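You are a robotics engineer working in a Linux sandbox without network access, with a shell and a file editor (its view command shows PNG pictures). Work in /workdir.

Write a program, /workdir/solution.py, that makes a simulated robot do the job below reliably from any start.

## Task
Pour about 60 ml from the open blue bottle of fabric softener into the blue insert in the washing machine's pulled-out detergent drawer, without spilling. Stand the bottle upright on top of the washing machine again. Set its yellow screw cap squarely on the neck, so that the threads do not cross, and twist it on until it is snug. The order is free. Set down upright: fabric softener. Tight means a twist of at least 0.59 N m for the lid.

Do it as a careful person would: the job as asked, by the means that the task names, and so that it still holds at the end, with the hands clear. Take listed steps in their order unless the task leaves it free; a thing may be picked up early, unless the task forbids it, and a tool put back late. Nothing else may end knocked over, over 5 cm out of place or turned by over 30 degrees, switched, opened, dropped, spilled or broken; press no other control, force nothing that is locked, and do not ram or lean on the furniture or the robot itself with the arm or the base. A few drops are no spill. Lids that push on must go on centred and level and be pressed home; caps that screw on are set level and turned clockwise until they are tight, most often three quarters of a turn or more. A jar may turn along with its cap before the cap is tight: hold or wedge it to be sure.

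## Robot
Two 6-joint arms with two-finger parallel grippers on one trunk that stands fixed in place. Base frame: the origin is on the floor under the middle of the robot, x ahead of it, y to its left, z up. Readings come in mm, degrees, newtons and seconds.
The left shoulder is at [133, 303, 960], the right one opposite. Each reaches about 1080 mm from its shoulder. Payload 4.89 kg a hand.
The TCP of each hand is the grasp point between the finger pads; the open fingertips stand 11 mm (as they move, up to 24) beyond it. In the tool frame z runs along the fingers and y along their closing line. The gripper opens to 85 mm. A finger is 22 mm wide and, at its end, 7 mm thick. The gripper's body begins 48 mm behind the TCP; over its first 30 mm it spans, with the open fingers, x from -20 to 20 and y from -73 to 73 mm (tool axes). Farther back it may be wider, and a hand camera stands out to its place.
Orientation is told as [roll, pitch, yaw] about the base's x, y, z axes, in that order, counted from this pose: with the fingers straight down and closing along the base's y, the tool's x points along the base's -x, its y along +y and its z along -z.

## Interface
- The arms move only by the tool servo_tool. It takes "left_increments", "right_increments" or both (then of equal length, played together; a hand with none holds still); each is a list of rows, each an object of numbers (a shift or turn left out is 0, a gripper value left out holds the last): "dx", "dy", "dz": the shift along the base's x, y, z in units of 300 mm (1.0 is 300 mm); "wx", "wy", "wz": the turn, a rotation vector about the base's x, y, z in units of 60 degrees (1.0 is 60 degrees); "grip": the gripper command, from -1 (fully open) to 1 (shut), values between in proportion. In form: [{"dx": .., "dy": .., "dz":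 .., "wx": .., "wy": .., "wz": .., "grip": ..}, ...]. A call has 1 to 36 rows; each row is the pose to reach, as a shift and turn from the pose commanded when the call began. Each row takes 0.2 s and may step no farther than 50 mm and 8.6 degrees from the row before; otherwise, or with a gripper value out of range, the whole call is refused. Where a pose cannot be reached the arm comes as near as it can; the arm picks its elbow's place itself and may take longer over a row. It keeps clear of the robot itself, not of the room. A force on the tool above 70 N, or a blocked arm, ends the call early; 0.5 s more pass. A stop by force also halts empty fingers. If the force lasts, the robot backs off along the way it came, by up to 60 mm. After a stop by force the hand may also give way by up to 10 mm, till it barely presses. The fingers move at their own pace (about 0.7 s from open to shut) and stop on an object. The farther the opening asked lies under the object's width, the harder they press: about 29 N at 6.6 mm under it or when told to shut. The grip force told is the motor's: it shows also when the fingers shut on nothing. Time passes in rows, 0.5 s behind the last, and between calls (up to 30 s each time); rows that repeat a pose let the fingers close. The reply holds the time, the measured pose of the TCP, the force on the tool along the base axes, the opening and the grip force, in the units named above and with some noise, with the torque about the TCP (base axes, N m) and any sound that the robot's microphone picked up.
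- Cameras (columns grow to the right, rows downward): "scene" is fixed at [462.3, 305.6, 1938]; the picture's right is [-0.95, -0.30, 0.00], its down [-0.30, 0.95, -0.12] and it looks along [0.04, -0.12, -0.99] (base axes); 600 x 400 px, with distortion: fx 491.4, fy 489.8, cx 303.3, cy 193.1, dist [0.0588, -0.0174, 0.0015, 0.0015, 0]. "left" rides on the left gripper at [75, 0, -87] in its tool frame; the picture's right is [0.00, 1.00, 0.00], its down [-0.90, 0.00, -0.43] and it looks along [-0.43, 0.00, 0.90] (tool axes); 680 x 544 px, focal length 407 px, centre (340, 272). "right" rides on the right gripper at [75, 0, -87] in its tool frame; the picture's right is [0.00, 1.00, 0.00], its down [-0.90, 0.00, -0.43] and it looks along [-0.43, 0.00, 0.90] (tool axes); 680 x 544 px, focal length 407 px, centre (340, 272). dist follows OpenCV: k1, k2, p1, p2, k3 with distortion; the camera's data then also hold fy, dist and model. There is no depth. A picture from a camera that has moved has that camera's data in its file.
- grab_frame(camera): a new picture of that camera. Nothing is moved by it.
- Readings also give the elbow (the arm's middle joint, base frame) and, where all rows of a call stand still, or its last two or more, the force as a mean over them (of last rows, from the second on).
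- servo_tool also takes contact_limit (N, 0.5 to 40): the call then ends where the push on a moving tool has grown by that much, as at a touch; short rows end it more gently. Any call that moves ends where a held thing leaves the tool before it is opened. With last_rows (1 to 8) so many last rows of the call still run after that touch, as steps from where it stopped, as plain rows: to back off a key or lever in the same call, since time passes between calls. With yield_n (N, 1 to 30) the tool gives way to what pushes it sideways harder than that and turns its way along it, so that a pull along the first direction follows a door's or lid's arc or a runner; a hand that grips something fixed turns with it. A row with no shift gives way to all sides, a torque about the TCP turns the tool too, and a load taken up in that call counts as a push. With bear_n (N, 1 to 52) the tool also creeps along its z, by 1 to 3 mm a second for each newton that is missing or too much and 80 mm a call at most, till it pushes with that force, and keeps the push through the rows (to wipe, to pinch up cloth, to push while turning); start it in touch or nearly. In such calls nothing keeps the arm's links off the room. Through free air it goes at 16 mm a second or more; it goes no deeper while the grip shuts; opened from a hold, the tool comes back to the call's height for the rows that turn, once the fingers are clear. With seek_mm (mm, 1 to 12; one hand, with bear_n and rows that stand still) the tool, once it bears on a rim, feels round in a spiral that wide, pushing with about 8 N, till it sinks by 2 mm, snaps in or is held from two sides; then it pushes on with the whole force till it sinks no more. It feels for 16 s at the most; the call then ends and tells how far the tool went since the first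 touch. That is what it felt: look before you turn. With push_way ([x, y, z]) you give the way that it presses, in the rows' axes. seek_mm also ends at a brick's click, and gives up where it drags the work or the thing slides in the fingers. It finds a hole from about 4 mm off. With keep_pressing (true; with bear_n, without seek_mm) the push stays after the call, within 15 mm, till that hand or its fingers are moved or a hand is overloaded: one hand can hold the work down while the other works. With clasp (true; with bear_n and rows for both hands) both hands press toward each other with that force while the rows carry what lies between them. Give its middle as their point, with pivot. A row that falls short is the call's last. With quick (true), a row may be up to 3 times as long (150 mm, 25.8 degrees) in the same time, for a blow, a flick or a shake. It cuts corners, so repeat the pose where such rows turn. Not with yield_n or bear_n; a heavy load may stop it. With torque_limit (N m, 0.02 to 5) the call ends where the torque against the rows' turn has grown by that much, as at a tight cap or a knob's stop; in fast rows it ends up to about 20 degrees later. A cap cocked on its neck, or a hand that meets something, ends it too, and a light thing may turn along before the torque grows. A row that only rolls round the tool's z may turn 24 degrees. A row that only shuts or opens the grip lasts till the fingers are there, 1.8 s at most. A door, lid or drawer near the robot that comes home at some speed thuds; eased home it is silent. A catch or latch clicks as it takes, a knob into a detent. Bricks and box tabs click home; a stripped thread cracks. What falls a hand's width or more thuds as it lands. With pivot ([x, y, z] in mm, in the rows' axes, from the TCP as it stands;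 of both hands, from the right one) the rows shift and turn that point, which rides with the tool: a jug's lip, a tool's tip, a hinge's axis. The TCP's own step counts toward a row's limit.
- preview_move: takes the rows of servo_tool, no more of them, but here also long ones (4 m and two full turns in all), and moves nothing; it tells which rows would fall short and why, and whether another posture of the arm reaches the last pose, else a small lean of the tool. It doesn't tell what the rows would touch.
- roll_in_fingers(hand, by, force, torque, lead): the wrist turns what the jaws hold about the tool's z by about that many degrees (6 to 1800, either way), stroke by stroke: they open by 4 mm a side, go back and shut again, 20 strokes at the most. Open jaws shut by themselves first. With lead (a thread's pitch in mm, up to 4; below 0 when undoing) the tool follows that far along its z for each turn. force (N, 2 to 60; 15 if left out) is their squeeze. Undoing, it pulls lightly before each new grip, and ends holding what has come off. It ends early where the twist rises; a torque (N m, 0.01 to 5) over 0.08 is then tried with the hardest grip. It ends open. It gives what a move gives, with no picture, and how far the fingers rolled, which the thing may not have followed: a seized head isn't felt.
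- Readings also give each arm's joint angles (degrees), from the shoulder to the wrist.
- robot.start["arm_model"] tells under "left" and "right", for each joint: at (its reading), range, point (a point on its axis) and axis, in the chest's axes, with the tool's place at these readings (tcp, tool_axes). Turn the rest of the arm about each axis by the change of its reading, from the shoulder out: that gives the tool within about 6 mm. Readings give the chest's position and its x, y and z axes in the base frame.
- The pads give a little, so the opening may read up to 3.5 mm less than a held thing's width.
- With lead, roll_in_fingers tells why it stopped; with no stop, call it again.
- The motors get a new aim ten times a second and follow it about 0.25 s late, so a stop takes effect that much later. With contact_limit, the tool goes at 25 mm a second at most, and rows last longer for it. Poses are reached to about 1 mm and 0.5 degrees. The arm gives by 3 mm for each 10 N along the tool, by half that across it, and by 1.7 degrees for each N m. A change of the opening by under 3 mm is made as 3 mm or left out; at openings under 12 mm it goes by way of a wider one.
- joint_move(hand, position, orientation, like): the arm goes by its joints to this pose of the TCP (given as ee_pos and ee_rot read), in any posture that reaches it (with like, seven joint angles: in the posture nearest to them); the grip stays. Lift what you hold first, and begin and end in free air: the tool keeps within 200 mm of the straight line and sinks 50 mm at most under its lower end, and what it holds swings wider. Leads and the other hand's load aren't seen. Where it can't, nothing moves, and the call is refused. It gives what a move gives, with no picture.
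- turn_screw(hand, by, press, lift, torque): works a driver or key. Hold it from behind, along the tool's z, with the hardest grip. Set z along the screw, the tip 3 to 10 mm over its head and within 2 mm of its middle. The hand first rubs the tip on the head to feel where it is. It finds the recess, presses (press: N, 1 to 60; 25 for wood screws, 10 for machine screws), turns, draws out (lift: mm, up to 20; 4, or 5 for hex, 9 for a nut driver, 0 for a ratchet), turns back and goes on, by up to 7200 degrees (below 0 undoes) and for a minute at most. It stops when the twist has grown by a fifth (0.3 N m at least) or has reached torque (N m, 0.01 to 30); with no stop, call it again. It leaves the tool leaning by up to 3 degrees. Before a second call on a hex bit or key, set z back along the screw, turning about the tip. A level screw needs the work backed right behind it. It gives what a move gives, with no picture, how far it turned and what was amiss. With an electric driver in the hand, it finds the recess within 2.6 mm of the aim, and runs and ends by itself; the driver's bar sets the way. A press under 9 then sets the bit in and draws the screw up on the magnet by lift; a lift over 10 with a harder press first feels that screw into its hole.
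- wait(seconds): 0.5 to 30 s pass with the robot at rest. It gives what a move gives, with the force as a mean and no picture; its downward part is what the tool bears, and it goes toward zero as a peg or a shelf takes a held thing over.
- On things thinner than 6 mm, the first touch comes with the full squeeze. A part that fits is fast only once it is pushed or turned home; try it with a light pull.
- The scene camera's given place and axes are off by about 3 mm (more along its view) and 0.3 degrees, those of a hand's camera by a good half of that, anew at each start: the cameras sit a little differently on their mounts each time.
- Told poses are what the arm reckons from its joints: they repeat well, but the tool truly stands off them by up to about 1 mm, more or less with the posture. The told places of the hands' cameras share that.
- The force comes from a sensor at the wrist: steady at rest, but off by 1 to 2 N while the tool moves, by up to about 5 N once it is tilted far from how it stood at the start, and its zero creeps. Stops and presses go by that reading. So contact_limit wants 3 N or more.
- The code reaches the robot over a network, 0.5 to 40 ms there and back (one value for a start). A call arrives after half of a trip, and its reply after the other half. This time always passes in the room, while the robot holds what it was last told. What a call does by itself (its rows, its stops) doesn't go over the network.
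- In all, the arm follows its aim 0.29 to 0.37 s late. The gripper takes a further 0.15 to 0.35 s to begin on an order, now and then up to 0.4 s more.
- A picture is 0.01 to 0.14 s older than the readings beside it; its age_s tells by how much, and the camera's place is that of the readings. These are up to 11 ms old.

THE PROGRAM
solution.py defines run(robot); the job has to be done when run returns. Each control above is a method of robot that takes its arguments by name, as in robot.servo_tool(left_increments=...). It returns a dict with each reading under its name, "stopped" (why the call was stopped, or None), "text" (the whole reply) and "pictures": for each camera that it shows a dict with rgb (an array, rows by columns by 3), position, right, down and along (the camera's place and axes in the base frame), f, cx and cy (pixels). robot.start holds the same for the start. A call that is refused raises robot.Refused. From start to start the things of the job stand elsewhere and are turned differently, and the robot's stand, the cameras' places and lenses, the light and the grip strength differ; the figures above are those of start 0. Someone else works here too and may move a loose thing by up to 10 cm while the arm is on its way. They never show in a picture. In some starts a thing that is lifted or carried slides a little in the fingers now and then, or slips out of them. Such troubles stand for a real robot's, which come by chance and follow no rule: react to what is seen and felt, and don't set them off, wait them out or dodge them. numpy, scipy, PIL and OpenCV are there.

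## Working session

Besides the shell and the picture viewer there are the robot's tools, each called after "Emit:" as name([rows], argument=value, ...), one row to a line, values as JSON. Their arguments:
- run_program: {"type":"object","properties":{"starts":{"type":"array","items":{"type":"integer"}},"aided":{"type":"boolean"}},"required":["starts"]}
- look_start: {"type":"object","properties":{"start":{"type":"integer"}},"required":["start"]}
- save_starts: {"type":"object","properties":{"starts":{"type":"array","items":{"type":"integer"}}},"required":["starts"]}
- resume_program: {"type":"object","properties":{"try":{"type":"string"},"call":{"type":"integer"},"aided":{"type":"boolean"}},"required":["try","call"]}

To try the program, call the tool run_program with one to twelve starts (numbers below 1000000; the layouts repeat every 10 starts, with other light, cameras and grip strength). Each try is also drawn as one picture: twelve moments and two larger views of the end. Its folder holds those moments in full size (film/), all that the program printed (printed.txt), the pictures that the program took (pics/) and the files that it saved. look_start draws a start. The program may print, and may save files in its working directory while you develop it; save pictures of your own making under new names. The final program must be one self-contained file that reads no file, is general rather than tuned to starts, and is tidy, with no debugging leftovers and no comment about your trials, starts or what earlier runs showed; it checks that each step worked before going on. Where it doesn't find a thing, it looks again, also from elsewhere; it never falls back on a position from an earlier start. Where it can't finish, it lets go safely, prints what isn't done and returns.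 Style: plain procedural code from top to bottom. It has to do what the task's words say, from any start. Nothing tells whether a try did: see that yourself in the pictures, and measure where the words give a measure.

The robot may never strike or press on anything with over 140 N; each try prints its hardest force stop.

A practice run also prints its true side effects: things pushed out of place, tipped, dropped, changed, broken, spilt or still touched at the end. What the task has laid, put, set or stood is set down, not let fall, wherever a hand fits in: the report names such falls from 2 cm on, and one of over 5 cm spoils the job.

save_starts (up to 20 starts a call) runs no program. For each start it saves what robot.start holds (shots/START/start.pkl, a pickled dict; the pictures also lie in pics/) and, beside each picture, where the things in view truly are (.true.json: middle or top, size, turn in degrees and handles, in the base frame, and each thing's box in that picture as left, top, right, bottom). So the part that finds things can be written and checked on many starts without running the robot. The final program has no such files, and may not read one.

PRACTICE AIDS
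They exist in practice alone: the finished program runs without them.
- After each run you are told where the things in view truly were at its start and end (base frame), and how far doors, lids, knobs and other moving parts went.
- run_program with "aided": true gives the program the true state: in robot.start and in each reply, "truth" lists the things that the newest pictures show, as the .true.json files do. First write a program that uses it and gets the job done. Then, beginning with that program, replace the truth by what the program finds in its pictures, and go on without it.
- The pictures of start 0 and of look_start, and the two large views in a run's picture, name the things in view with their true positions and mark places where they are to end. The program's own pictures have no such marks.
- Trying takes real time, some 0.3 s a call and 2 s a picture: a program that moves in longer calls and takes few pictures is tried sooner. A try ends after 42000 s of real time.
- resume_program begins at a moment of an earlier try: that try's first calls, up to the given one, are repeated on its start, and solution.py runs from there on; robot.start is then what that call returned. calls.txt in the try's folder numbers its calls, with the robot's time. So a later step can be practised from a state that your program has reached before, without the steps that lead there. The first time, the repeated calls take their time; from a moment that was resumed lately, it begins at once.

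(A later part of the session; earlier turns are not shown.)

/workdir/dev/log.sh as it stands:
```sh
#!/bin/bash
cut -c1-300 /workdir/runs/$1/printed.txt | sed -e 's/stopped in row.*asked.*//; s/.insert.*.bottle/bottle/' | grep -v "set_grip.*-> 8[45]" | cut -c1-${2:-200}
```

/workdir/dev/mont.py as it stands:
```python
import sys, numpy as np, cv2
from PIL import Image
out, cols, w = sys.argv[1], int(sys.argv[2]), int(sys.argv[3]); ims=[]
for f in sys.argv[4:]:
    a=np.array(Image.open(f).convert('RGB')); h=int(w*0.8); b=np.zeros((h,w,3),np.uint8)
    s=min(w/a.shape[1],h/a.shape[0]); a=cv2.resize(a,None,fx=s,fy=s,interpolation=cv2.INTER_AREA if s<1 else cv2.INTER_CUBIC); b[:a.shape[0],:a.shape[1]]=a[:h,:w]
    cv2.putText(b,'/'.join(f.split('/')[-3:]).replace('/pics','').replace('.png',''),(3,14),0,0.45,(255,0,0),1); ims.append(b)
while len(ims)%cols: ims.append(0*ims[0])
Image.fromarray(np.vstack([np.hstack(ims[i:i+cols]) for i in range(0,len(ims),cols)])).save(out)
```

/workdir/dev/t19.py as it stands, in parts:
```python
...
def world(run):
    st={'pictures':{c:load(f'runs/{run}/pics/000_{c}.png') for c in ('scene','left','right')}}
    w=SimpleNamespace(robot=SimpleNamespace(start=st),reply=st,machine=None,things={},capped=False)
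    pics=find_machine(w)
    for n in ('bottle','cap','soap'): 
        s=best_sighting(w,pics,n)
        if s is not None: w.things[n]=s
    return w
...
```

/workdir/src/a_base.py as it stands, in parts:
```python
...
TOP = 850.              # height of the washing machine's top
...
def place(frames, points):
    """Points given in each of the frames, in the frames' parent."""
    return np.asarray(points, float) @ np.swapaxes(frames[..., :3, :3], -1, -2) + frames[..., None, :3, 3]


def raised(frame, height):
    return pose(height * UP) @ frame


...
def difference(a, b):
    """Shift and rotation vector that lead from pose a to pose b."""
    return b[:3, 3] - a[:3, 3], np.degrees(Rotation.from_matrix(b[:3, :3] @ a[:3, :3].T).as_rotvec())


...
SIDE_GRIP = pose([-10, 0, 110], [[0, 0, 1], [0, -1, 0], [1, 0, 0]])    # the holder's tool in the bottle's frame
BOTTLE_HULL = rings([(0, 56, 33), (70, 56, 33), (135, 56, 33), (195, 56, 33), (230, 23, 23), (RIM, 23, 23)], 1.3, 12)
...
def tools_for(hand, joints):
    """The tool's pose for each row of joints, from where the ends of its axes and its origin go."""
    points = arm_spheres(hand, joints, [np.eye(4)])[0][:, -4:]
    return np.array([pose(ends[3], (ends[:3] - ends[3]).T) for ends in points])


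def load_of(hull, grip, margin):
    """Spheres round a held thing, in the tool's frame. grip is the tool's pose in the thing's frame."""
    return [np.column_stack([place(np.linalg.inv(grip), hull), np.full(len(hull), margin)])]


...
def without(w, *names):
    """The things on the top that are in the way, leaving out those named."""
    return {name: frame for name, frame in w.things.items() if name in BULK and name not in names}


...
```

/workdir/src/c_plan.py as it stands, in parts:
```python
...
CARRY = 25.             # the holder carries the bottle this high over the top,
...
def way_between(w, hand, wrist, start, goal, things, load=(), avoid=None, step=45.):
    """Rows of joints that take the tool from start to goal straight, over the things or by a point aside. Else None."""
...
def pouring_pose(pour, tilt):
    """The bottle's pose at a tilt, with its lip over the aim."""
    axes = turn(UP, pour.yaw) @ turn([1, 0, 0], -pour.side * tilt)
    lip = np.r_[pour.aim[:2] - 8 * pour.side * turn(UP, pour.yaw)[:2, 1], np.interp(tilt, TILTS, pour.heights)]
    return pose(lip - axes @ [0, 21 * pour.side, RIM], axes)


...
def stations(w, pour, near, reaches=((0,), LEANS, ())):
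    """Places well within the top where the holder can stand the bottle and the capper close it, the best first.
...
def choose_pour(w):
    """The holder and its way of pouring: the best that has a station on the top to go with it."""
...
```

```bash
cd /workdir; dev/log.sh 035_start53 220; tail -12 runs/035_start53/calls.txt | cut -c1-400
```

```text
   0.0 survey  -> None {bottle': '<[698.7 352.5 850. ] yaw -3>', 'cap': '<[845.1 223.7 868. ] yaw 0>', 'soap': '<[910.6 407.9 850. ] yaw -0>'}
   0.0 choose_pour  -> right yaw 45 side 1 wrist -1 aim [525.3  -8.3] lip 868 
   8.0 has_stayed ['left', 'bottle'] -> True <[701.3 346.3 850. ] yaw -5> share 0.72 
  10.8 has_stayed ['left', 'bottle'] -> True <[699.8 346.7 850. ] yaw -3> share 0.97 
  16.1 set_grip ['left'] -> 42.900 29.4
  24.6   servo left {'contact_limit': 4} p [608.9, 275.7, 1105.0] F [-0.3, 0.8, -2.9] gap 42.4 | 
  28.2 move_over_top ['bottle'] -> True 
  31.0 has_stayed ['left', 'bottle'] -> True <[609.7 276.6 850. ] yaw 44> share 0.75 
  41.6 has_stayed ['left', 'bottle'] -> True <[609.5 276.4 850. ] yaw 44> share 0.81 
  43.5 has_stayed ['left', 'bottle'] -> True <[609.7 276.3 850. ] yaw 45> share 0.75 
  47.7 set_grip ['right'] -> 61.600 29.4
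  47.7 take_bottle  -> None 
  68.5 carry_bottle  -> True 
  77.3 weigh  -> 413.469 tilt 0.5 tare 25 gap 61.1
 103.4 weigh  -> 414.482 tilt 69.9 tare 25 gap 61.6
       DIAG force -594.4 sd 26 share 0.59 com/lip [[1.1, -0.0, 0.8], [-3.0, -0.0, 0.8]]
 103.4 aim_at_insert  -> None <[523.1  -5.  741. ] yaw 90> share 0.31
 103.4 check_hold  -> None share 0.66 lip error [-3.4 -0.   0.9]
 108.7   still tilt 92.20 F -626.5 W 403.1
 109.5   still tilt 92.20 F -619.4 W 403.0
 110.3   still tilt 92.20 F -616.3 W 403.6
 110.3 follow_stream  -> 3.827 tilt 92.20 poured 15.6
 111.5 pour_once  -> 3.827 asked 92.14 poured 22.0 real 11776
 133.4 weigh  -> 395.932 tilt 70.2 tare 25 gap 61.6
       DIAG force -588.0 sd 19 share 0.50 com/lip [[-4.5, 0.0, 30.4], [-1.0, 0.0, 30.4]]
 133.4 aim_at_insert  -> None <[523.2  -5.1 741. ] yaw 90> share 0.38
 133.4 check_hold  -> None share 0.53 lip error [-3.4 -0.   0.9]
 138.9   still tilt 93.50 F -562.2 W 366.0
 138.9 follow_stream  -> 29.938 tilt 93.50 poured 48.5
 140.1 pour_once  -> 29.938 asked 93.44 poured 64.0 real 12132
 161.9 weigh  -> 364.254 tilt 70.3 tare 25 gap 61.6
       DIAG force -552.0 sd 25 share 0.50 com/lip [[-4.8, 0.0, 30.4], [-1.3, 0.0, 30.4]]
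 161.9 aim_at_insert  -> None <[523.2  -5.3 741. ] yaw 90> share 0.38
 161.9 check_hold  -> None share 0.50 lip error [-3.4 -0.   0.9]
 167.2 pour_once  -> 16.000 asked 93.44 poured 60.8 real 12411
 189.1 weigh  -> 365.898 tilt 70.2 tare 25 gap 61.1
       DIAG force -534.5 sd 18 share 0.50 com/lip [[-1.5, 0.0, 30.5], [-3.1, 0.0, 30.5]]
 189.1 aim_at_insert  -> None <[523.   -5.1 741. ] yaw 90> share 0.38
 189.1 check_hold  -> None share 0.50 lip error [-3.4 -0.   0.9]
 194.5 pour_once  -> 16.000 asked 94.74 poured 60.0 real 12672
 216.7 weigh  -> 351.275 tilt 70.0 tare 25 gap 61.1
       DIAG force -550.4 sd 23 share 0.50 com/lip [[-4.3, 0.0, 30.5], [-1.4, 0.0, 30.5]]
 216.7 pour_into_insert  -> None 
 242.2 carry_bottle FAILED Refused('row 1 steps farther than a row can; nothing moved')
 242.2 stand_bottle FAILED Refused('row 1 steps farther than a row can; nothing moved')
A step failed: row 1 steps farther than a row can; nothing moved.
 245.7 carry_bottle FAILED Refused('row 1 steps farther than a row can; nothing moved')
 245.7 stand_bottle FAILED Refused('row 1 steps farther than a row can; nothing moved')
 245.7 put_back FAILED Refused('row 1 steps farther than a row can; nothing moved')
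The right hand could not let go: row 1 steps farther than a row can; nothing moved.
Not done: the bottle could not be set down.
Not done: the cap is not screwed on tight.
147 233.0 s servo_tool
148 234.1 s servo_tool
149 235.1 s servo_tool
150 236.7 s servo_tool
151 238.8 s servo_tool
152 241.1 s servo_tool
153 242.2 s servo_tool
154 243.0 s servo_tool
155 243.0 s grab_frame
156 244.1 s servo_tool
157 244.9 s servo_tool
158 245.7 s servo_tool
```

```bash
cd /workdir; dev/log.sh 035_start56 200; ls runs/035_start56/pics
```

```text
   0.0 survey  -> None {bottle': '<[560.5 230.9 850. ] yaw -6>', 'cap': '<[844.8 218.  868. ] yaw 0>', 'soap': '<[919.7 410.2 850. ] yaw 1>'}
   0.0 choose_pour  -> right yaw 30 side 1 wrist -1 aim [499.2  18.1] lip 876 
   7.2 has_stayed ['left', 'bottle'] -> True <[558.  231.2 850. ] yaw -8> share 0.88 
  10.0 has_stayed ['left', 'bottle'] -> True <[558.3 231.7 850. ] yaw 173> share 0.81 
  15.4 set_grip ['left'] -> 41.900 39.6
  23.3   servo left {'contact_limit': 4} p [567.0, 234.1, 1104.2] F [-0.3, -0.5, -2.1] gap 41.9 | 
  27.3 move_over_top ['bottle'] -> True 
  29.6 has_stayed ['left', 'bottle'] -> True <[568.1 235.8 850. ] yaw 29> share 0.81 
  40.6 has_stayed ['left', 'bottle'] -> True <[568.  235.7 850. ] yaw 29> share 0.81 
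  42.5 has_stayed ['left', 'bottle'] -> True <[568.1 235.8 850. ] yaw 29> share 0.81 
  47.0 set_grip ['right'] -> 61.100 40.2
  47.0 take_bottle  -> None 
  64.6 carry_bottle  -> True 
  71.5 weigh  -> 390.953 tilt 0.4 tare -34 gap 61.1
  98.4 weigh  -> 389.295 tilt 69.4 tare -34 gap 59.5
       DIAG force -782.4 sd 10 share 0.62 com/lip [[2.3, 0.0, 7.1], [-2.2, 0.0, 7.0]]
  98.4 aim_at_insert  -> None <[493.7  20.3 741. ] yaw -23> share 0.44
  98.4 check_hold  -> None share 0.62 lip error [-2.2 -0.1  7.2]
 103.7   still tilt 91.46 F -865.3 W 392.5
 104.6   still tilt 91.46 F -868.4 W 388.9
 105.5   still tilt 91.46 F -865.3 W 398.3
 105.5 follow_stream  -> 3.401 tilt 91.46 poured -2.9
 106.7 pour_once  -> 3.401 asked 91.24 poured 3.3 real 11672
 129.4 weigh  -> 395.962 tilt 69.4 tare -34 gap 59.5
       DIAG force -779.0 sd 13 share 0.66 com/lip [[2.2, -0.0, 7.2], [-2.5, -0.0, 7.1]]
 129.4 aim_at_insert  -> None <[493.8  20.2 741. ] yaw -23> share 0.50
 129.4 check_hold  -> None share 0.66 lip error [-2.5 -0.1  7.4]
 134.9   still tilt 92.25 F -828.6 W 395.2
 135.8   still tilt 92.25 F -830.6 W 395.3
 136.7   still tilt 92.25 F -827.6 W 401.0
 136.7 follow_stream  -> 3.401 tilt 92.25 poured -6.5
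 137.9 pour_once  -> 3.401 asked 92.54 poured -0.3 real 11848
 160.6 weigh  -> 397.767 tilt 69.1 tare -34 gap 59.5
       DIAG force -776.7 sd 14 share 0.62 com/lip [[2.4, 0.0, 7.3], [-2.5, 0.0, 7.2]]
 160.6 aim_at_insert  -> None <[493.8  20.1 741. ] yaw 66> share 0.44
 160.6 check_hold  -> None share 0.62 lip error [-2.3 -0.1  7.4]
 166.3   still tilt 93.76 F -791.8 W 356.4
 166.3 follow_stream  -> 41.358 tilt 93.76 poured 32.9
 167.6 pour_once  -> 41.358 asked 93.84 poured 52.4 real 12201
 190.5 weigh  -> 328.827 tilt 69.2 tare -34 gap 58.0
       DIAG force -717.9 sd 11 share 0.38 com/lip None
 190.5 pour_into_insert  -> None 
 217.6 carry_bottle  -> True 
 222.8   servo right {'contact_limit': 4} p [637.7, 264.9, 946.9] F [0.8, -1.4, -5.2] gap 58.0 | 
 224.0   servo right {'contact_limit': 4} p [637.7, 264.9, 946.9] F [0.8, -1.6, -5.9] gap 58.0 | 
 225.2   servo right {'contact_limit': 4} p [637.8, 264.9, 946.9] F [0.7, -1.5, -5.5] gap 58.0 | 
 226.4 stand_bottle  -> None 
 229.8 set_grip ['right'] -> 60.800 40.2
 233.3 has_stayed ['left', 'cap'] -> True <[849.6 222.1 868. ] yaw 0> share 0.62 
 235.1 has_stayed ['left', 'cap'] -> True <[849.8 221.9 868. ] yaw 0> share 0.59 
 240.4 set_grip ['left'] -> 49.600 40.1
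 242.7 cap_in_hand  -> <[849.9 224.4 990.4] yaw 0> share 1.00 
 242.7 take_cap  -> <[849.9 224.4 990.4] yaw 0> 
 246.0 cap_in_hand  -> <[ 681.8  271.3 1166. ] yaw 0> share 1.00 
 253.9   servo left {'bear_n': 8} p [643.1, 267.4, 1111.3] F [-0.28, -0.5, 2.91] gap 49.6 | 
 253.9 cap_in_hand  -> <[ 643.1  269.4 1099.8] yaw 0> share 1.00 
 253.9 seat_cap  -> True mouth [ 643.   269.1 1087. ]
 285.5 set_grip ['left'] -> 49.600 40.4
 294.4 tighten_cap  -> True ([-0.09, 0.17, 0.69], [0.35, -0.57, -0.46], [643.1, 267.1, 1109.1])
Done: about 60 ml poured, and the bottle stands closed on the machine.
000_left.json
000_left.png
000_right.json
000_right.png
000_scene.json
000_scene.png
003_left.json
003_left.png
006_left.json
006_left.png
017_left.json
017_left.png
023_left.json
023_left.png
025_left.json
025_left.png
065_left.json
065_left.png
066_left.json
066_left.png
067_left.json
067_left.png
094_left.json
094_left.png
095_left.json
095_left.png
096_left.json
096_left.png
121_left.json
121_left.png
122_left.json
122_left.png
123_left.json
123_left.png
146_left.json
146_left.png
147_left.json
147_left.png
171_left.json
171_left.png
174_left.json
174_left.png
178_left.json
178_left.png
180_left.json
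180_left.png
185_left.json
185_left.png
201_left.json
201_left.png
```

```bash
cd /workdir; python dev/mont.py /tmp/m.png 2 680 runs/035_start56/pics/{065,146}_left.png $(ls runs/035_start53/pics/*_left.png | sed -n '7p;16p'); ls runs/035_start53/pics/*left.png | tr '\n' ' '; ls runs/035_start53 runs/035_start53/film; cat dev/t19.py
```

```text
runs/035_start53/pics/000_left.png runs/035_start53/pics/003_left.png runs/035_start53/pics/006_left.png runs/035_start53/pics/017_left.png runs/035_start53/pics/023_left.png runs/035_start53/pics/025_left.png runs/035_start53/pics/068_left.png runs/035_start53/pics/069_left.png runs/035_start53/pics/070_left.png runs/035_start53/pics/096_left.png runs/035_start53/pics/097_left.png runs/035_start53/pics/098_left.png runs/035_start53/pics/121_left.png runs/035_start53/pics/122_left.png runs/035_start53/pics/123_left.png runs/035_start53/pics/144_left.png runs/035_start53/pics/145_left.png runs/035_start53/pics/146_left.png runs/035_start53/pics/166_left.png runs/035_start53/pics/167_left.png runs/035_start53/pics/185_left.png runs/035_start53:
calls.txt
film
film.png
pics
printed.txt
solution.py

runs/035_start53/film:
00_0s.png
01_21s.png
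02_36s.png
03_53s.png
04_73s.png
05_95s.png
06_108s.png
07_128s.png
08_155s.png
09_186s.png
10_208s.png
11_246s.png
import sys,glob,json,numpy as np,cv2
from PIL import Image
G={}
exec(''.join(open(f).read() for f in sorted(glob.glob('/workdir/src/[a-f]_*.py'))),G); globals().update({k:v for k,v in G.items() if not k.startswith('__')})
def load(f):
    p=json.load(open(f[:-4]+'.json')); p['rgb']=np.array(Image.open(f).convert('RGB'))
    for k in ('position','right','down','along'): p[k]=np.array(p[k])
    return p
def world(run):
    st={'pictures':{c:load(f'runs/{run}/pics/000_{c}.png') for c in ('scene','left','right')}}
    w=SimpleNamespace(robot=SimpleNamespace(start=st),reply=st,machine=None,things={},capped=False)
    pics=find_machine(w)
    for n in ('bottle','cap','soap'): 
        s=best_sighting(w,pics,n)
        if s is not None: w.things[n]=s
    return w
if __name__=='__main__':
  tiles=[]
  for run,pic,hand,yaw,side,tilt in (('033_start47','055_right','left',285,1,70.76),('032_start35','034_scene','right',45,1,69.72),('033_start38','059_scene','right',150,-1,70.5)):
    w=world(run); pour=min(pour_options(w,hand),key=lambda o:abs(o.yaw-yaw)+50*(o.side!=side)); exp=pouring_pose(pour,tilt)
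    p=load(f'runs/{run}/pics/{pic}.png'); shape=LOOKS['bottle'][4]
    m=colour_mask(p,'bottle')&outline_mask(p,place(exp,shape),int(25*pixels_per_mm(p,exp[:3,3])))
    fr,sh=fit_outline(p,m,shape,lambda n:exp@pose([n[0],0,n[1]],turn([0,1,0],n[2])),[np.zeros(3)])
    print(run,pour.yaw,sh,np.round(np.linalg.inv(exp)@fr,2)[:3,3])
    pts=project(p,place(fr,shape)); c=pts.mean(0).astype(int); r=int(np.ptp(pts,axis=0).max()*.65); K=700/(2*r)
    big=lambda i,it:cv2.warpAffine(i,np.array([[K,0,-(c[0]-r-.0)*K],[0,K,-(c[1]-r)*K]]),(700,700),flags=it)
    im=big(p['rgb'],cv2.INTER_LINEAR)
    cs,_=cv2.findContours(big(m.astype(np.uint8),cv2.INTER_NEAREST),cv2.RETR_EXTERNAL,cv2.CHAIN_APPROX_NONE); cv2.drawContours(im,cs,-1,(255,0,0),1)
    cv2.polylines(im,[cv2.convexHull(((pts-c+r)*K).astype(np.int32))],True,(0,255,0),1)
    cv2.polylines(im,[cv2.convexHull(((project(p,place(exp,shape))-c+r)*K).astype(np.int32))],True,(255,255,0),1); tiles.append(im)
  Image.fromarray(np.hstack(tiles)).save('dev/a.png')
```

View /tmp/m.png

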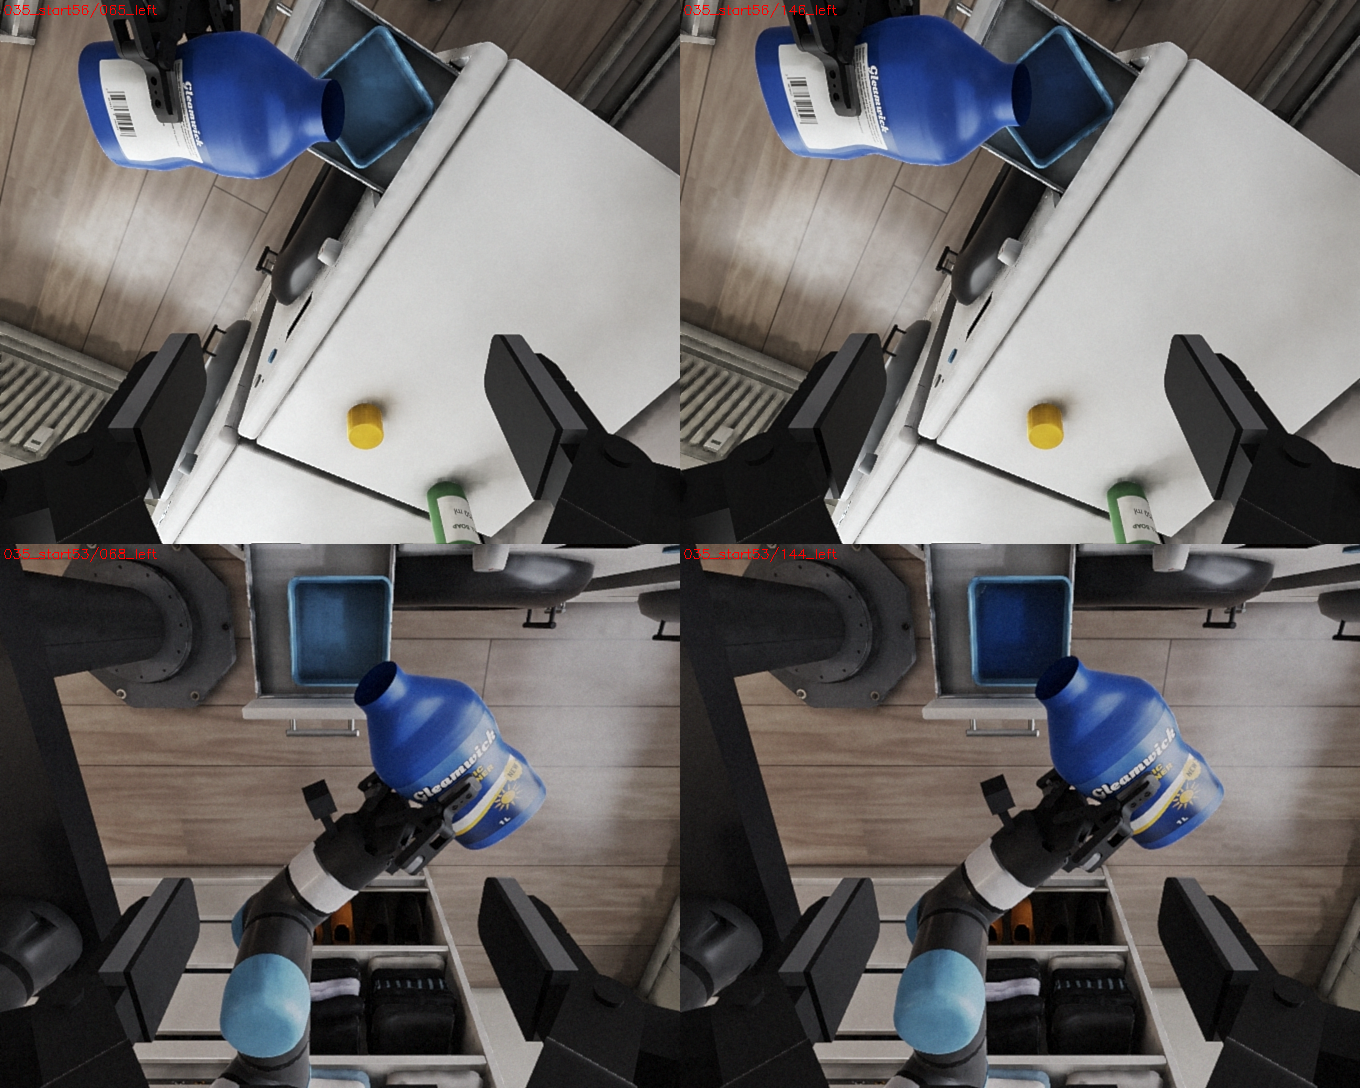

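```bash
cd /workdir; for r in runs/03[2-5]_*; do echo $r; grep -E "DIAG force|weigh  ->" $r/printed.txt | cut -c1-130; done; sed -n 1,200p dev/mock.py
```

```text
runs/032_start35
  45.8 weigh  -> 430.376 tilt 0.1 tare 12 gap 60.8
  72.6 weigh  -> 423.770 tilt 69.8 tare 12 gap 60.8
 101.4 weigh  -> 360.510 tilt 69.6 tare 12 gap 60.8
runs/033_start38
  82.4 weigh  -> 301.059 tilt 0.1 tare -84 gap 61.3
 110.2 weigh  -> 305.856 tilt 70.5 tare -84 gap 61.3
 140.0 weigh  -> 298.291 tilt 70.8 tare -84 gap 61.3
 170.9 weigh  -> 275.219 tilt 70.3 tare -84 gap 59.6
 200.1 weigh  -> 250.188 tilt 70.7 tare -84 gap 59.6
runs/033_start47
  83.1 weigh  -> 297.267 tilt 0.1 tare -75 gap 61.1
 111.0 weigh  -> 298.316 tilt 70.9 tare -75 gap 61.1
 141.7 weigh  -> 257.642 tilt 70.9 tare -75 gap 61.1
 168.9 weigh  -> 249.630 tilt 70.9 tare -75 gap 61.1
 196.1 weigh  -> 239.548 tilt 70.7 tare -75 gap 61.1
runs/034_start40
  86.0 weigh  -> 538.149 tilt 0.1 tare 62 gap 61.2
 113.4 weigh  -> 540.679 tilt 68.1 tare 62 gap 61.2
 141.4 weigh  -> 499.863 tilt 68.1 tare 62 gap 61.2
 168.3 weigh  -> 496.326 tilt 67.8 tare 62 gap 61.2
 195.2 weigh  -> 485.478 tilt 68.1 tare 62 gap 61.2
runs/034_start41
  49.4 weigh  -> 399.287 tilt 0.5 tare -1 gap 60.8
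  76.5 weigh  -> 405.081 tilt 69.8 tare -1 gap 61.2
 106.4 weigh  -> 376.890 tilt 70.1 tare -1 gap 61.2
 133.8 weigh  -> 349.402 tilt 70.1 tare -1 gap 61.2
runs/034_start42
  72.7 weigh  -> 477.170 tilt 0.2 tare 48 gap 61.2
 100.9 weigh  -> 471.408 tilt 69.4 tare 48 gap 61.2
 132.3 weigh  -> 450.386 tilt 69.1 tare 48 gap 61.2
 161.7 weigh  -> 418.034 tilt 68.9 tare 48 gap 61.2
runs/035_start53
  77.3 weigh  -> 413.469 tilt 0.5 tare 25 gap 61.1
 103.4 weigh  -> 414.482 tilt 69.9 tare 25 gap 61.6
       DIAG force -594.4 sd 26 share 0.59 com/lip [[1.1, -0.0, 0.8], [-3.0, -0.0, 0.8]]
 133.4 weigh  -> 395.932 tilt 70.2 tare 25 gap 61.6
       DIAG force -588.0 sd 19 share 0.50 com/lip [[-4.5, 0.0, 30.4], [-1.0, 0.0, 30.4]]
 161.9 weigh  -> 364.254 tilt 70.3 tare 25 gap 61.6
       DIAG force -552.0 sd 25 share 0.50 com/lip [[-4.8, 0.0, 30.4], [-1.3, 0.0, 30.4]]
 189.1 weigh  -> 365.898 tilt 70.2 tare 25 gap 61.1
       DIAG force -534.5 sd 18 share 0.50 com/lip [[-1.5, 0.0, 30.5], [-3.1, 0.0, 30.5]]
 216.7 weigh  -> 351.275 tilt 70.0 tare 25 gap 61.1
       DIAG force -550.4 sd 23 share 0.50 com/lip [[-4.3, 0.0, 30.5], [-1.4, 0.0, 30.5]]
runs/035_start54
  86.0 weigh  -> 379.178 tilt 0.1 tare 4 gap 60.7
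 112.5 weigh  -> 384.147 tilt 70.5 tare 4 gap 60.7
       DIAG force -542.5 sd 19 share 0.53 com/lip [[2.4, 0.0, -1.3], [1.9, 0.0, -1.3]]
 143.0 weigh  -> 379.644 tilt 70.2 tare 4 gap 60.7
       DIAG force -522.6 sd 21 share 0.59 com/lip [[7.3, -0.0, -1.3], [0.0, -0.0, -1.4]]
 173.8 weigh  -> 379.878 tilt 70.4 tare 4 gap 60.7
       DIAG force -535.9 sd 11 share 0.25 com/lip None
 205.1 weigh  -> 334.881 tilt 70.3 tare 4 gap 60.7
       DIAG force -485.9 sd 25 share 0.50 com/lip [[3.6, 0.0, 31.1], [-4.0, 0.0, 31.0]]
 233.1 weigh  -> 329.514 tilt 70.5 tare 4 gap 60.7
       DIAG force -496.6 sd 24 share 0.56 com/lip [[3.5, -0.0, 30.9], [-3.5, -0.0, 30.8]]
runs/035_start56
  71.5 weigh  -> 390.953 tilt 0.4 tare -34 gap 61.1
  98.4 weigh  -> 389.295 tilt 69.4 tare -34 gap 59.5
       DIAG force -782.4 sd 10 share 0.62 com/lip [[2.3, 0.0, 7.1], [-2.2, 0.0, 7.0]]
 129.4 weigh  -> 395.962 tilt 69.4 tare -34 gap 59.5
       DIAG force -779.0 sd 13 share 0.66 com/lip [[2.2, -0.0, 7.2], [-2.5, -0.0, 7.1]]
 160.6 weigh  -> 397.767 tilt 69.1 tare -34 gap 59.5
       DIAG force -776.7 sd 14 share 0.62 com/lip [[2.4, 0.0, 7.3], [-2.5, 0.0, 7.2]]
 190.5 weigh  -> 328.827 tilt 69.2 tare -34 gap 58.0
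       DIAG force -717.9 sd 11 share 0.38 com/lip None
runs/035_start59
  82.9 weigh  -> 500.627 tilt 0.2 tare 61 gap 61.6
 110.2 weigh  -> 499.675 tilt 68.8 tare 61 gap 61.6
       DIAG force -703.9 sd 17 share 0.78 com/lip [[1.7, -0.0, 0.4], [0.9, -0.0, 0.4]]
 143.1 weigh  -> 474.399 tilt 68.8 tare 61 gap 61.6
       DIAG force -662.4 sd 20 share 0.50 com/lip [[-4.0, -0.0, 30.5], [2.2, -0.0, 30.4]]
 173.5 weigh  -> 440.379 tilt 69.1 tare 61 gap 61.6
       DIAG force -659.1 sd 15 share 0.53 com/lip [[-2.4, 0.0, 30.9], [2.5, 0.0, 30.8]]
import sys,glob,time,json,pickle,traceback; sys.path.insert(0,'dev')
import numpy as np
G={}
exec(''.join(open(f).read() for f in sorted(glob.glob('src/[a-h]_*.py'))),G); globals().update({k:v for k,v in G.items() if not k.startswith('__')})
from t2 import things
np.set_printoptions(precision=0,suppress=True,linewidth=200)
import os; DROPS=int(os.environ.get('DROPS',0))
class Mock:
    class Refused(Exception): pass
    def __init__(s,machine,T,tools,rng,shove=None):
        s.M=machine; s.T=T; s.tool=tools; s.wrist=dict(left=1,right=1); s.gap=dict(left=85.,right=85.); s.held=dict(left=None,right=None); s.t=0; s.rng=rng
        s.worst=(1e9,''); s.log=[]; s.torque=0; s.shove=shove; s.drop=DROPS; s.ml=rng.uniform(330,480); s.poured=0; s.looks=0; s.start=s.reply(); s.start['pictures']={c:c for c in ('scene','left','right')}
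    def reply(s,stopped=None,**k):
        r=dict(stopped=stopped,text='',time_s=s.t,**k)
        for h in HANDS:
            r[h+'_ee_pos']=s.tool[h][:3,3].tolist(); r[h+'_ee_rot']=Rotation.from_matrix(s.tool[h][:3,:3]@np.diag([-1.,1,-1])).as_euler('xyz',degrees=True).tolist()
            r[h+'_joint angles']=np.insert(joints_for(h,s.tool[h],s.wrist[h])[0],2,0).tolist(); r[h+'_finger_gap']=s.gap[h]; r[h+'_grasp_force']=30 if s.held[h] else 0
            wt=(s.ml*.0098+.6) if s.held[h] and s.held[h][0]=='bottle' and place(s.T['bottle'],BOTTLE_HULL)[:,2].min()>TOP+.5 or s.T['bottle'][2,2]<.9 and s.held[h] else 0
            r[h+'_mean force']=r[h+'_contact_force']=[0,0,-wt]; r[h+'_torque']=np.cross(.01*s.tool[h][:3,2],[0,0,-wt])+[0,0,s.torque]
        return r
    def check(s,h,q,tag):
        w=SimpleNamespace(machine=s.M); c,r=arm_spheres(h,q)
        near={n:f for n,f in s.T.items() if n in BULK and not(s.held[h] and s.held[h][0]==n) and (n!='cap' or np.linalg.norm(f[:3,3]-s.tool[h][:3,3])>60) and np.linalg.norm((f[:3,3]-c[0,-1]/2-c[0,-2]/2)[:2])>(75 if n=='bottle' else 45) and f[2,2]>.99 and abs(f[2,3]-TOP)<30}
        load=load_of(BOTTLE_HULL if s.held[h][0]=='bottle' else CAP_HULL,s.held[h][1],0) if s.held[h] else ()
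        o=other(h); g=min(room_round(w,h,q,near,load)[0],sphere_gap((c,r),arm_spheres(o,joints_for(o,s.tool[o],s.wrist[o])))[0])
        if g<s.worst[0]: s.worst=(round(float(g),1),h,tag,s.tool[h][:3,3].round(),round(s.t))
    def put(s,h,T):
        s.tool[h]=T
        if s.held[h]: s.T[s.held[h][0]]=T@np.linalg.inv(s.held[h][1])
        if s.shove and not any(s.held.values()) or s.shove and s.shove=='cap' and not s.held[h]:
            f=s.T[s.shove]
            if np.linalg.norm((T[:3,3]-f[:3,3])[:2])<s.rng.uniform(30,200):
                for _ in range(50):
                    n=pose(np.r_[s.rng.uniform(-70,70,2),0])@f@standing(0,0,s.rng.uniform(-40,40),0); u,v=(np.linalg.inv(s.M)@n)[:2,3]
                    if 60<u<520 and 60<v<420 and all(distance(n,o)>120 for k,o in s.T.items() if k!=s.shove): s.T[s.shove]=n; break
                s.shove=None
    def flow(s,dt):
        tilt=np.degrees(np.arccos(np.clip(s.T['bottle'][2,2],-1,1))); over=s.ml-(450-(tilt-90)*45) if tilt>60 else 0
        d=max(0,over)*(1-np.exp(-dt*.6)); s.ml-=d; s.poured+=d; s.t+=dt
    def servo_tool(s,left_increments=None,right_increments=None,contact_limit=None,bear_n=None,seek_mm=None,pivot=None,**k):
        h='left' if left_increments else 'right'; rows=left_increments or right_increments; assert 1<=len(rows)<=36
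        T0=s.tool[h]; prev=T0; s.flow(.5)
        for i,r in enumerate(rows):
            R=turn(np.array([r.get(k,0) for k in('wx','wy','wz')]),60); pv=np.zeros(3) if pivot is None else np.array(pivot)
            T=pose(T0[:3,3]+pv-R@pv+300*np.array([r.get(k,0) for k in('dx','dy','dz')]),R@T0[:3,:3]); a,b=difference(prev,T); prev=T; s.flow(.2)
            if np.linalg.norm(a)>50 or np.linalg.norm(b)>8.6: raise s.Refused('row too long %s %s'%(a,b))
            q=joints_for(h,T,s.wrist[h])
            if np.isnan(q).any(): s.log.append('unreachable'); return s.reply()
            low=place(T@np.linalg.inv(s.held[h][1]),HULLS[s.held[h][0]] if s.held[h][0]=='bottle' else LOOKS['cap'][4])[:,2].min() if s.held[h] else 9999
            if contact_limit and low<TOP:
                s.put(h,raised(T,TOP-low)); return s.reply('touch')
            if s.drop and s.held[h] and s.held[h][0]=='cap' and low>TOP+60 and s.rng.random()<.15:
                s.drop-=1; s.put(h,T); s.held[h]=None; s.gap[h]=5.
                for _ in range(200):
                    n=resting(*(T[:2,3]+s.rng.normal(0,80,2)),s.rng.uniform(0,360),s.rng.choice([0,90,90,90,180])); u,v=(np.linalg.inv(s.M)@n)[:2,3]
                    if 25<u<620 and 25<v<470 and np.hypot(*(n-s.T['soap'])[:2,3])>54 and np.hypot(*((np.linalg.inv(s.T['bottle'])@n)[:2,3]/[80,56]))>1: break
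                s.T['cap']=n; s.log.append('DROP u%.0f v%.0f tip%.0f soap%.0f bot%.0f'%(u,v,tip_of(n),np.hypot(*(n-s.T['soap'])[:2,3]),np.hypot(*(n-s.T['bottle'])[:2,3]))); return s.reply('left the tool')
            s.put(h,T); s.check(h,q,'servo')
            if s.held[h] and s.held[h][0]=='cap' and getattr(s,'tight',0) and i==0: s.torque+=.2
            if 'grip' in r:
                s.t+=1.5
                if r['grip']<0:
                    if s.held[h] and s.held[h][0]=='bottle' and s.T['bottle'][2,3]<TOP+10: s.T['bottle'][2,3]=TOP
                    s.held[h]=None; s.gap[h]=85.
                elif not s.held[h]:
                    s.gap[h]=0
                    for n,z,g in(('cap',0,36 if abs(T[:3,1]@s.T['cap'][:3,2])>.7 else 49.5),('bottle',244,42.5),('bottle',110,61.5)):
                        if np.linalg.norm(s.T[n][:3,3]+z*UP-T[:3,3]-10*T[:3,2])<12: s.held[h]=(n,np.linalg.inv(s.T[n])@T); s.gap[h]=g; break
        if bear_n and s.held[h]: s.put(h,raised(s.tool[h],TOP+RIM-CAP_SEAT-s.T['cap'][2,3])); return s.reply('seated' if seek_mm else None)
        return s.reply()
    def joint_move(s,hand,position,orientation,like):
        q0=joints_for(hand,s.tool[hand],s.wrist[hand])[0]; s.wrist[hand]=np.sign(like[5]); s.t+=4; s.log.append('flip '+hand)
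        s.put(hand,pose(position,Rotation.from_euler('xyz',orientation,degrees=True).as_matrix()@np.diag([-1.,1,-1])))
        for q in np.linspace(q0,np.delete(like,2),20): s.check(hand,q[None],'joint')
        return s.reply()
    def wait(s,seconds): s.flow(seconds+.5); return s.reply()
    def grab_frame(s,camera): s.looks+=1; return dict(pictures={camera:camera})
    def roll_in_fingers(s,hand,**k): s.t+=45; s.tight=1; s.held[hand]=None; s.gap[hand]=74; return s.reply('the twist at the wrist rose to the torque asked for',**{'fingers rolled':270})
def play(label,M,T,tools,seed=0,shove=None,verbose=False):
    rng=np.random.default_rng(seed); m=Mock(M,T,tools,rng,shove); W={}
    def sight(w,p,name):
        W['w']=w
        if name=='cap' and m.T['cap'][2,3]>TOP+30: return []
        return [(.9,pose(np.r_[rng.normal(0,4 if p=='scene' else .7,2),0])@m.T[name])]
    G['sightings']=sight; G['machine_from']=lambda p,i:(.9,M@standing(*rng.normal([0,6],4),0,0))
    G['mouth_in']=lambda p,b: m.T['bottle'][:3,3]+MOUTH*UP; G['held_thing_in']=lambda p,n,e,f,l=0: max([m.T['bottle']@standing(0,0,a,0) for a in (0,180)],key=lambda b:b[:3,0]@e[:3,0]) if n!='cap' else pose(m.T[n][:3,3],e[:3,:3])
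    for n in ('move_over_top','make_way'):
        if n+'_0' not in G: G[n+'_0']=G[n]
    def mot(w,name,*a):
        r=G['move_over_top_0'](w,name,*a); m.log.append(name[0]+(('%.0f'%tip_of(m.T[name]) if name=='cap' else '') if r else '-')); return r
    G['move_over_top']=mot
    G['print']=(lambda *a:m.log.append(' '.join(map(str,a)))) 
    t0=time.time()
    try: G['run'](m); err=''
    except Exception as e: err='EXC '+repr(e)+' @ '+' > '.join(f.name for f in traceback.extract_tb(e.__traceback__)[1:])
    p=getattr(W['w'],'pour',None); b=np.linalg.inv(M)@m.T['bottle']
    print(label,'t %.0f cpu %.0f looks %d'%(m.t,time.time()-t0,m.looks),(p.holder,round(p.yaw),p.side,p.wrist,round(p.heights[-1])) if p else None,'station',b[:2,3],round(yaw_of(b)),'ml %.0f'%m.poured,'worst',m.worst,[l.replace(' poured, and the bottle stands closed on the machine.','') for l in m.log if not l.startswith(('flip','A step failed: left the'))],err,flush=True)
def real(s):
    st=pickle.load(open(f'shots/{s}/start.pkl','rb')); TT=things(s); P=st['pictures']; w=SimpleNamespace(machine=None,things={},reply=st)
    tt=TT['washing machine top']; w.machine=standing(*tt['top'][:2],tt['yaw']+90,0)@pose([-293,-238,0])
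    for name in ('insert','bottle','cap','soap'): w.things[name]=max([v for c in P for v in sightings(w,P[c],name)],key=lambda v:v[0])[1]
    return w.machine,w.things,{h:tool_of(w,h) for h in HANDS}
STANDS=[(-247,-72,0),(-297,-72,0),(-347,-72,0),(-397,-72,0),(-447,-72,0),(-347,-172,0),(-250,-270,45),(-197,-222,45),(-150,-290,45),(100,-420,90),(200,-470,90),(300,-420,90)]
def fake(k):
    rng=np.random.default_rng(k); st=STANDS[k%len(STANDS)]; M=np.linalg.inv(standing(*st,0))
    while True:
        T=dict(insert=M@standing(107,rng.uniform(-80,-33),0,741),bottle=M@standing(rng.uniform(100,330),rng.uniform(55,360),rng.uniform(0,180)),cap=M@resting(453,148),soap=M@standing(rng.uniform(320,530),rng.uniform(230,410)))
        if distance(T['bottle'],T['soap'])>130 and distance(T['cap'],T['soap'])>85 and distance(T['cap'],T['bottle'])>130: break
    return st,M,T,dict(left=from_above([380,rng.uniform(250,420) if st[2]==0 else 200,1280],0),right=from_above([385,-40 if st[2]==0 else -160,1230],0))
if __name__=='__main__':
    mode=sys.argv[1]; ks=range(int(sys.argv[2]),int(sys.argv[3]))
    for k in ks:
        if mode=='real': play(k,*real(k%20),seed=k,shove=None if DROPS else [None,None,'bottle','cap'][k//10%4])
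        else: st,*a=fake(k); play((k,st),*a,seed=k,shove=[None,'bottle','cap'][k//12%3])
```

```bash
cd /workdir; cat dev/resume.py dev/xlib.py build.sh dev/many.sh; cat runs/035_start53/pics/185_left.json | head -c 600; tail -22 runs/035_start53/calls.txt
```

```text
import pickle
_survey = survey
def survey(w):
    if w.machine is None:
        st = pickle.load(open('/workdir/shots/%d/start.pkl' % START, 'rb'))
        robot, reply = w.robot, w.reply
        w.robot, w.reply = SimpleNamespace(start=st), st
        _survey(w); w.pour = choose_pour(w); w.robot, w.reply = robot, reply
        w.poured, w.hold = 60., SIDE_GRIP
        tool = tool_of(w, w.pour.holder)
        w.things['bottle'] = standing(*place(tool, [[0, 0, -SIDE_GRIP[0, 3]]])[0, :2], yaw_of(tool[:, 2:]))
        raise Trouble('resumed')
    _survey(w)

import json, time, pickle
LOG = []
def setup(robot, start):
    st = pickle.load(open('/workdir/shots/%d/start.pkl' % start, 'rb'))
    w = SimpleNamespace(robot=SimpleNamespace(start=st), reply=st, machine=None, things={}, capped=False)
    survey(w); w.pour = choose_pour(w); w.robot, w.reply = robot, robot.start; w.hold = SIDE_GRIP
    return w
def wt(w):
    h = w.pour.holder; z = tool_of(w, h)[:3, 2]
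    return float((w.reply[h + '_torque'] + np.cross(.138 * z, w.reply[h + '_contact_force'])) @ np.cross(UP, z) / .148)
def log(w, tag):
    h = w.pour.holder
    r = w.reply; e = dict(tag=tag, t=r['time_s'], F=r.get(h + '_mean force'), f=r[h + '_contact_force'], T=r[h + '_torque'], p=r[h + '_ee_pos'], rot=r[h + '_ee_rot'], q=r[h + '_joint angles'], tilt=tilt_of(w), real=time.time(), W=wt(w), text=[l for l in r['text'].split('\n') if not l.startswith(('left_', 'right_', 'time', 'chest'))])
    LOG.append(e); json.dump(LOG, open('log.json', 'w')); return e
def still(w, tag):
    servo(w, w.pour.holder, [{}]); return log(w, tag)
def roll(w, ds):
    z = tool_of(w, w.pour.holder)[:3, 2] * -w.pour.side
    servo(w, w.pour.holder, [dict(zip(('wx', 'wy', 'wz'), (z * d / 60).tolist())) for d in ds]); return log(w, 'roll')
def bobs(w, n, tag):
    out = []
    for k in range(n):
        servo(w, w.pour.holder, [{'dz': 5 / 300}, {}, {}, {}]); out.append(log(w, tag)['W'])
    print(tag, 'W %.3f +- %.3f' % (np.mean(out), np.std(out) / np.sqrt(n)), 'F %.3f' % np.mean([e['F'][2] for e in LOG[-n:]]))
    return np.mean(out)
_t0 = [time.time()]
def show(w, tag):
    h = w.pour.holder; e = log(w, tag); now = time.time(); e['dt'] = now - _t0[0]; e['Tz'] = float(np.array(e['T']) @ tool_of(w, h)[:3, 2])
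    print('%.1f %-12s tilt %.2f F %s W %.0f Tz %.3f gap %.1f real %.0f' % (e['t'], tag, e['tilt'], '%.0f' % (e['F'][2] / ML) if e['F'] else '-', e['W'] / ML, e['Tz'], w.reply[h + '_finger_gap'], e['dt']), flush=True); _t0[0] = time.time(); return e
#!/bin/bash
cd /workdir; cat src/[a-h]_*.py "$@" > solution.py; python -m pyflakes solution.py 2>/dev/null; python -c "import ast;ast.parse(open('solution.py').read())"; wc -l solution.py
#!/bin/bash
# many.sh mode a b : runs the mock on two processors
cd /workdir; m=$(( ($2+$3)/2 )); export OMP_NUM_THREADS=1 OPENBLAS_NUM_THREADS=1
python dev/mock.py $1 $2 $m > /tmp/m1.txt 2>&1 & python dev/mock.py $1 $m $3 > /tmp/m2.txt 2>&1; wait
cat /tmp/m1.txt /tmp/m2.txt | sed -e "s/A step failed: //g; s/array//; s/'//g; s/  */ /g; s/Done: about/OK/" | cut -c1-${4:-330}
{"position": [525.1, 7.5, 1276.8], "right": [1.0, 0.0027, 0.0002], "down": [0.0023, -0.901, 0.4338], "along": [0.0014, -0.4338, -0.901], "f": 407.4, "cx": 340.0, "cy": 272.0, "age_s": 0.028}137 215.2 s servo_tool
138 216.7 s servo_tool
139 216.7 s grab_frame
140 216.7 s grab_frame
141 222.9 s servo_tool
142 224.0 s servo_tool
143 225.1 s servo_tool
144 226.9 s servo_tool
145 229.1 s servo_tool
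146 231.3 s servo_tool
147 233.0 s servo_tool
148 234.1 s servo_tool
149 235.1 s servo_tool
150 236.7 s servo_tool
151 238.8 s servo_tool
152 241.1 s servo_tool
153 242.2 s servo_tool
154 243.0 s servo_tool
155 243.0 s grab_frame
156 244.1 s servo_tool
157 244.9 s servo_tool
158 245.7 s servo_tool
```

```bash
cd /workdir; cat > dev/t22.py <<'E'
import sys; sys.path.insert(0,'dev')
from t19 import *
np.set_printoptions(precision=1,suppress=True,linewidth=200)
w=world('035_start53'); w.pour=pour=choose_pour(w); print(pour.yaw)
station = next(stations(w, w.pour, place(w.machine, [[290, 240, TOP]])[0]), None)
start=pouring_pose(pour,0)@SIDE_GRIP
way=way_between(w,pour.holder,pour.wrist,start,raised(station,CARRY)@SIDE_GRIP,without(w,'bottle'),load_of(BOTTLE_HULL,SIDE_GRIP,10))
T=[start,*tools_for(pour.holder,way)]
for a,b in zip(T,T[1:]): print(b[:3,3],np.linalg.norm(difference(a,b),axis=1))
E
python dev/t22.py; ls runs/035_start53/pics | tail -8
```

```text
45.0
[540.  -29.7 985. ] [6.3 0. ]
[543.8 -11.7 985. ] [18.4  0. ]
[549.7  16.7 985. ] [29.  0.]
[557.3  53.2 985. ] [37.2  0. ]
[566.   94.7 985. ] [42.5  0. ]
[575.  138.1 985. ] [44.3  0. ]
[583.7 179.7 985. ] [42.5  0. ]
[591.3 216.1 985. ] [37.2  0. ]
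[597.2 244.5 985. ] [29.  0.]
[600.9 262.5 985. ] [18.4  0. ]
[602.2 268.7 985. ] [6.3 0. ]
146_left.json
146_left.png
166_left.json
166_left.png
167_left.json
167_left.png
185_left.json
185_left.png
```

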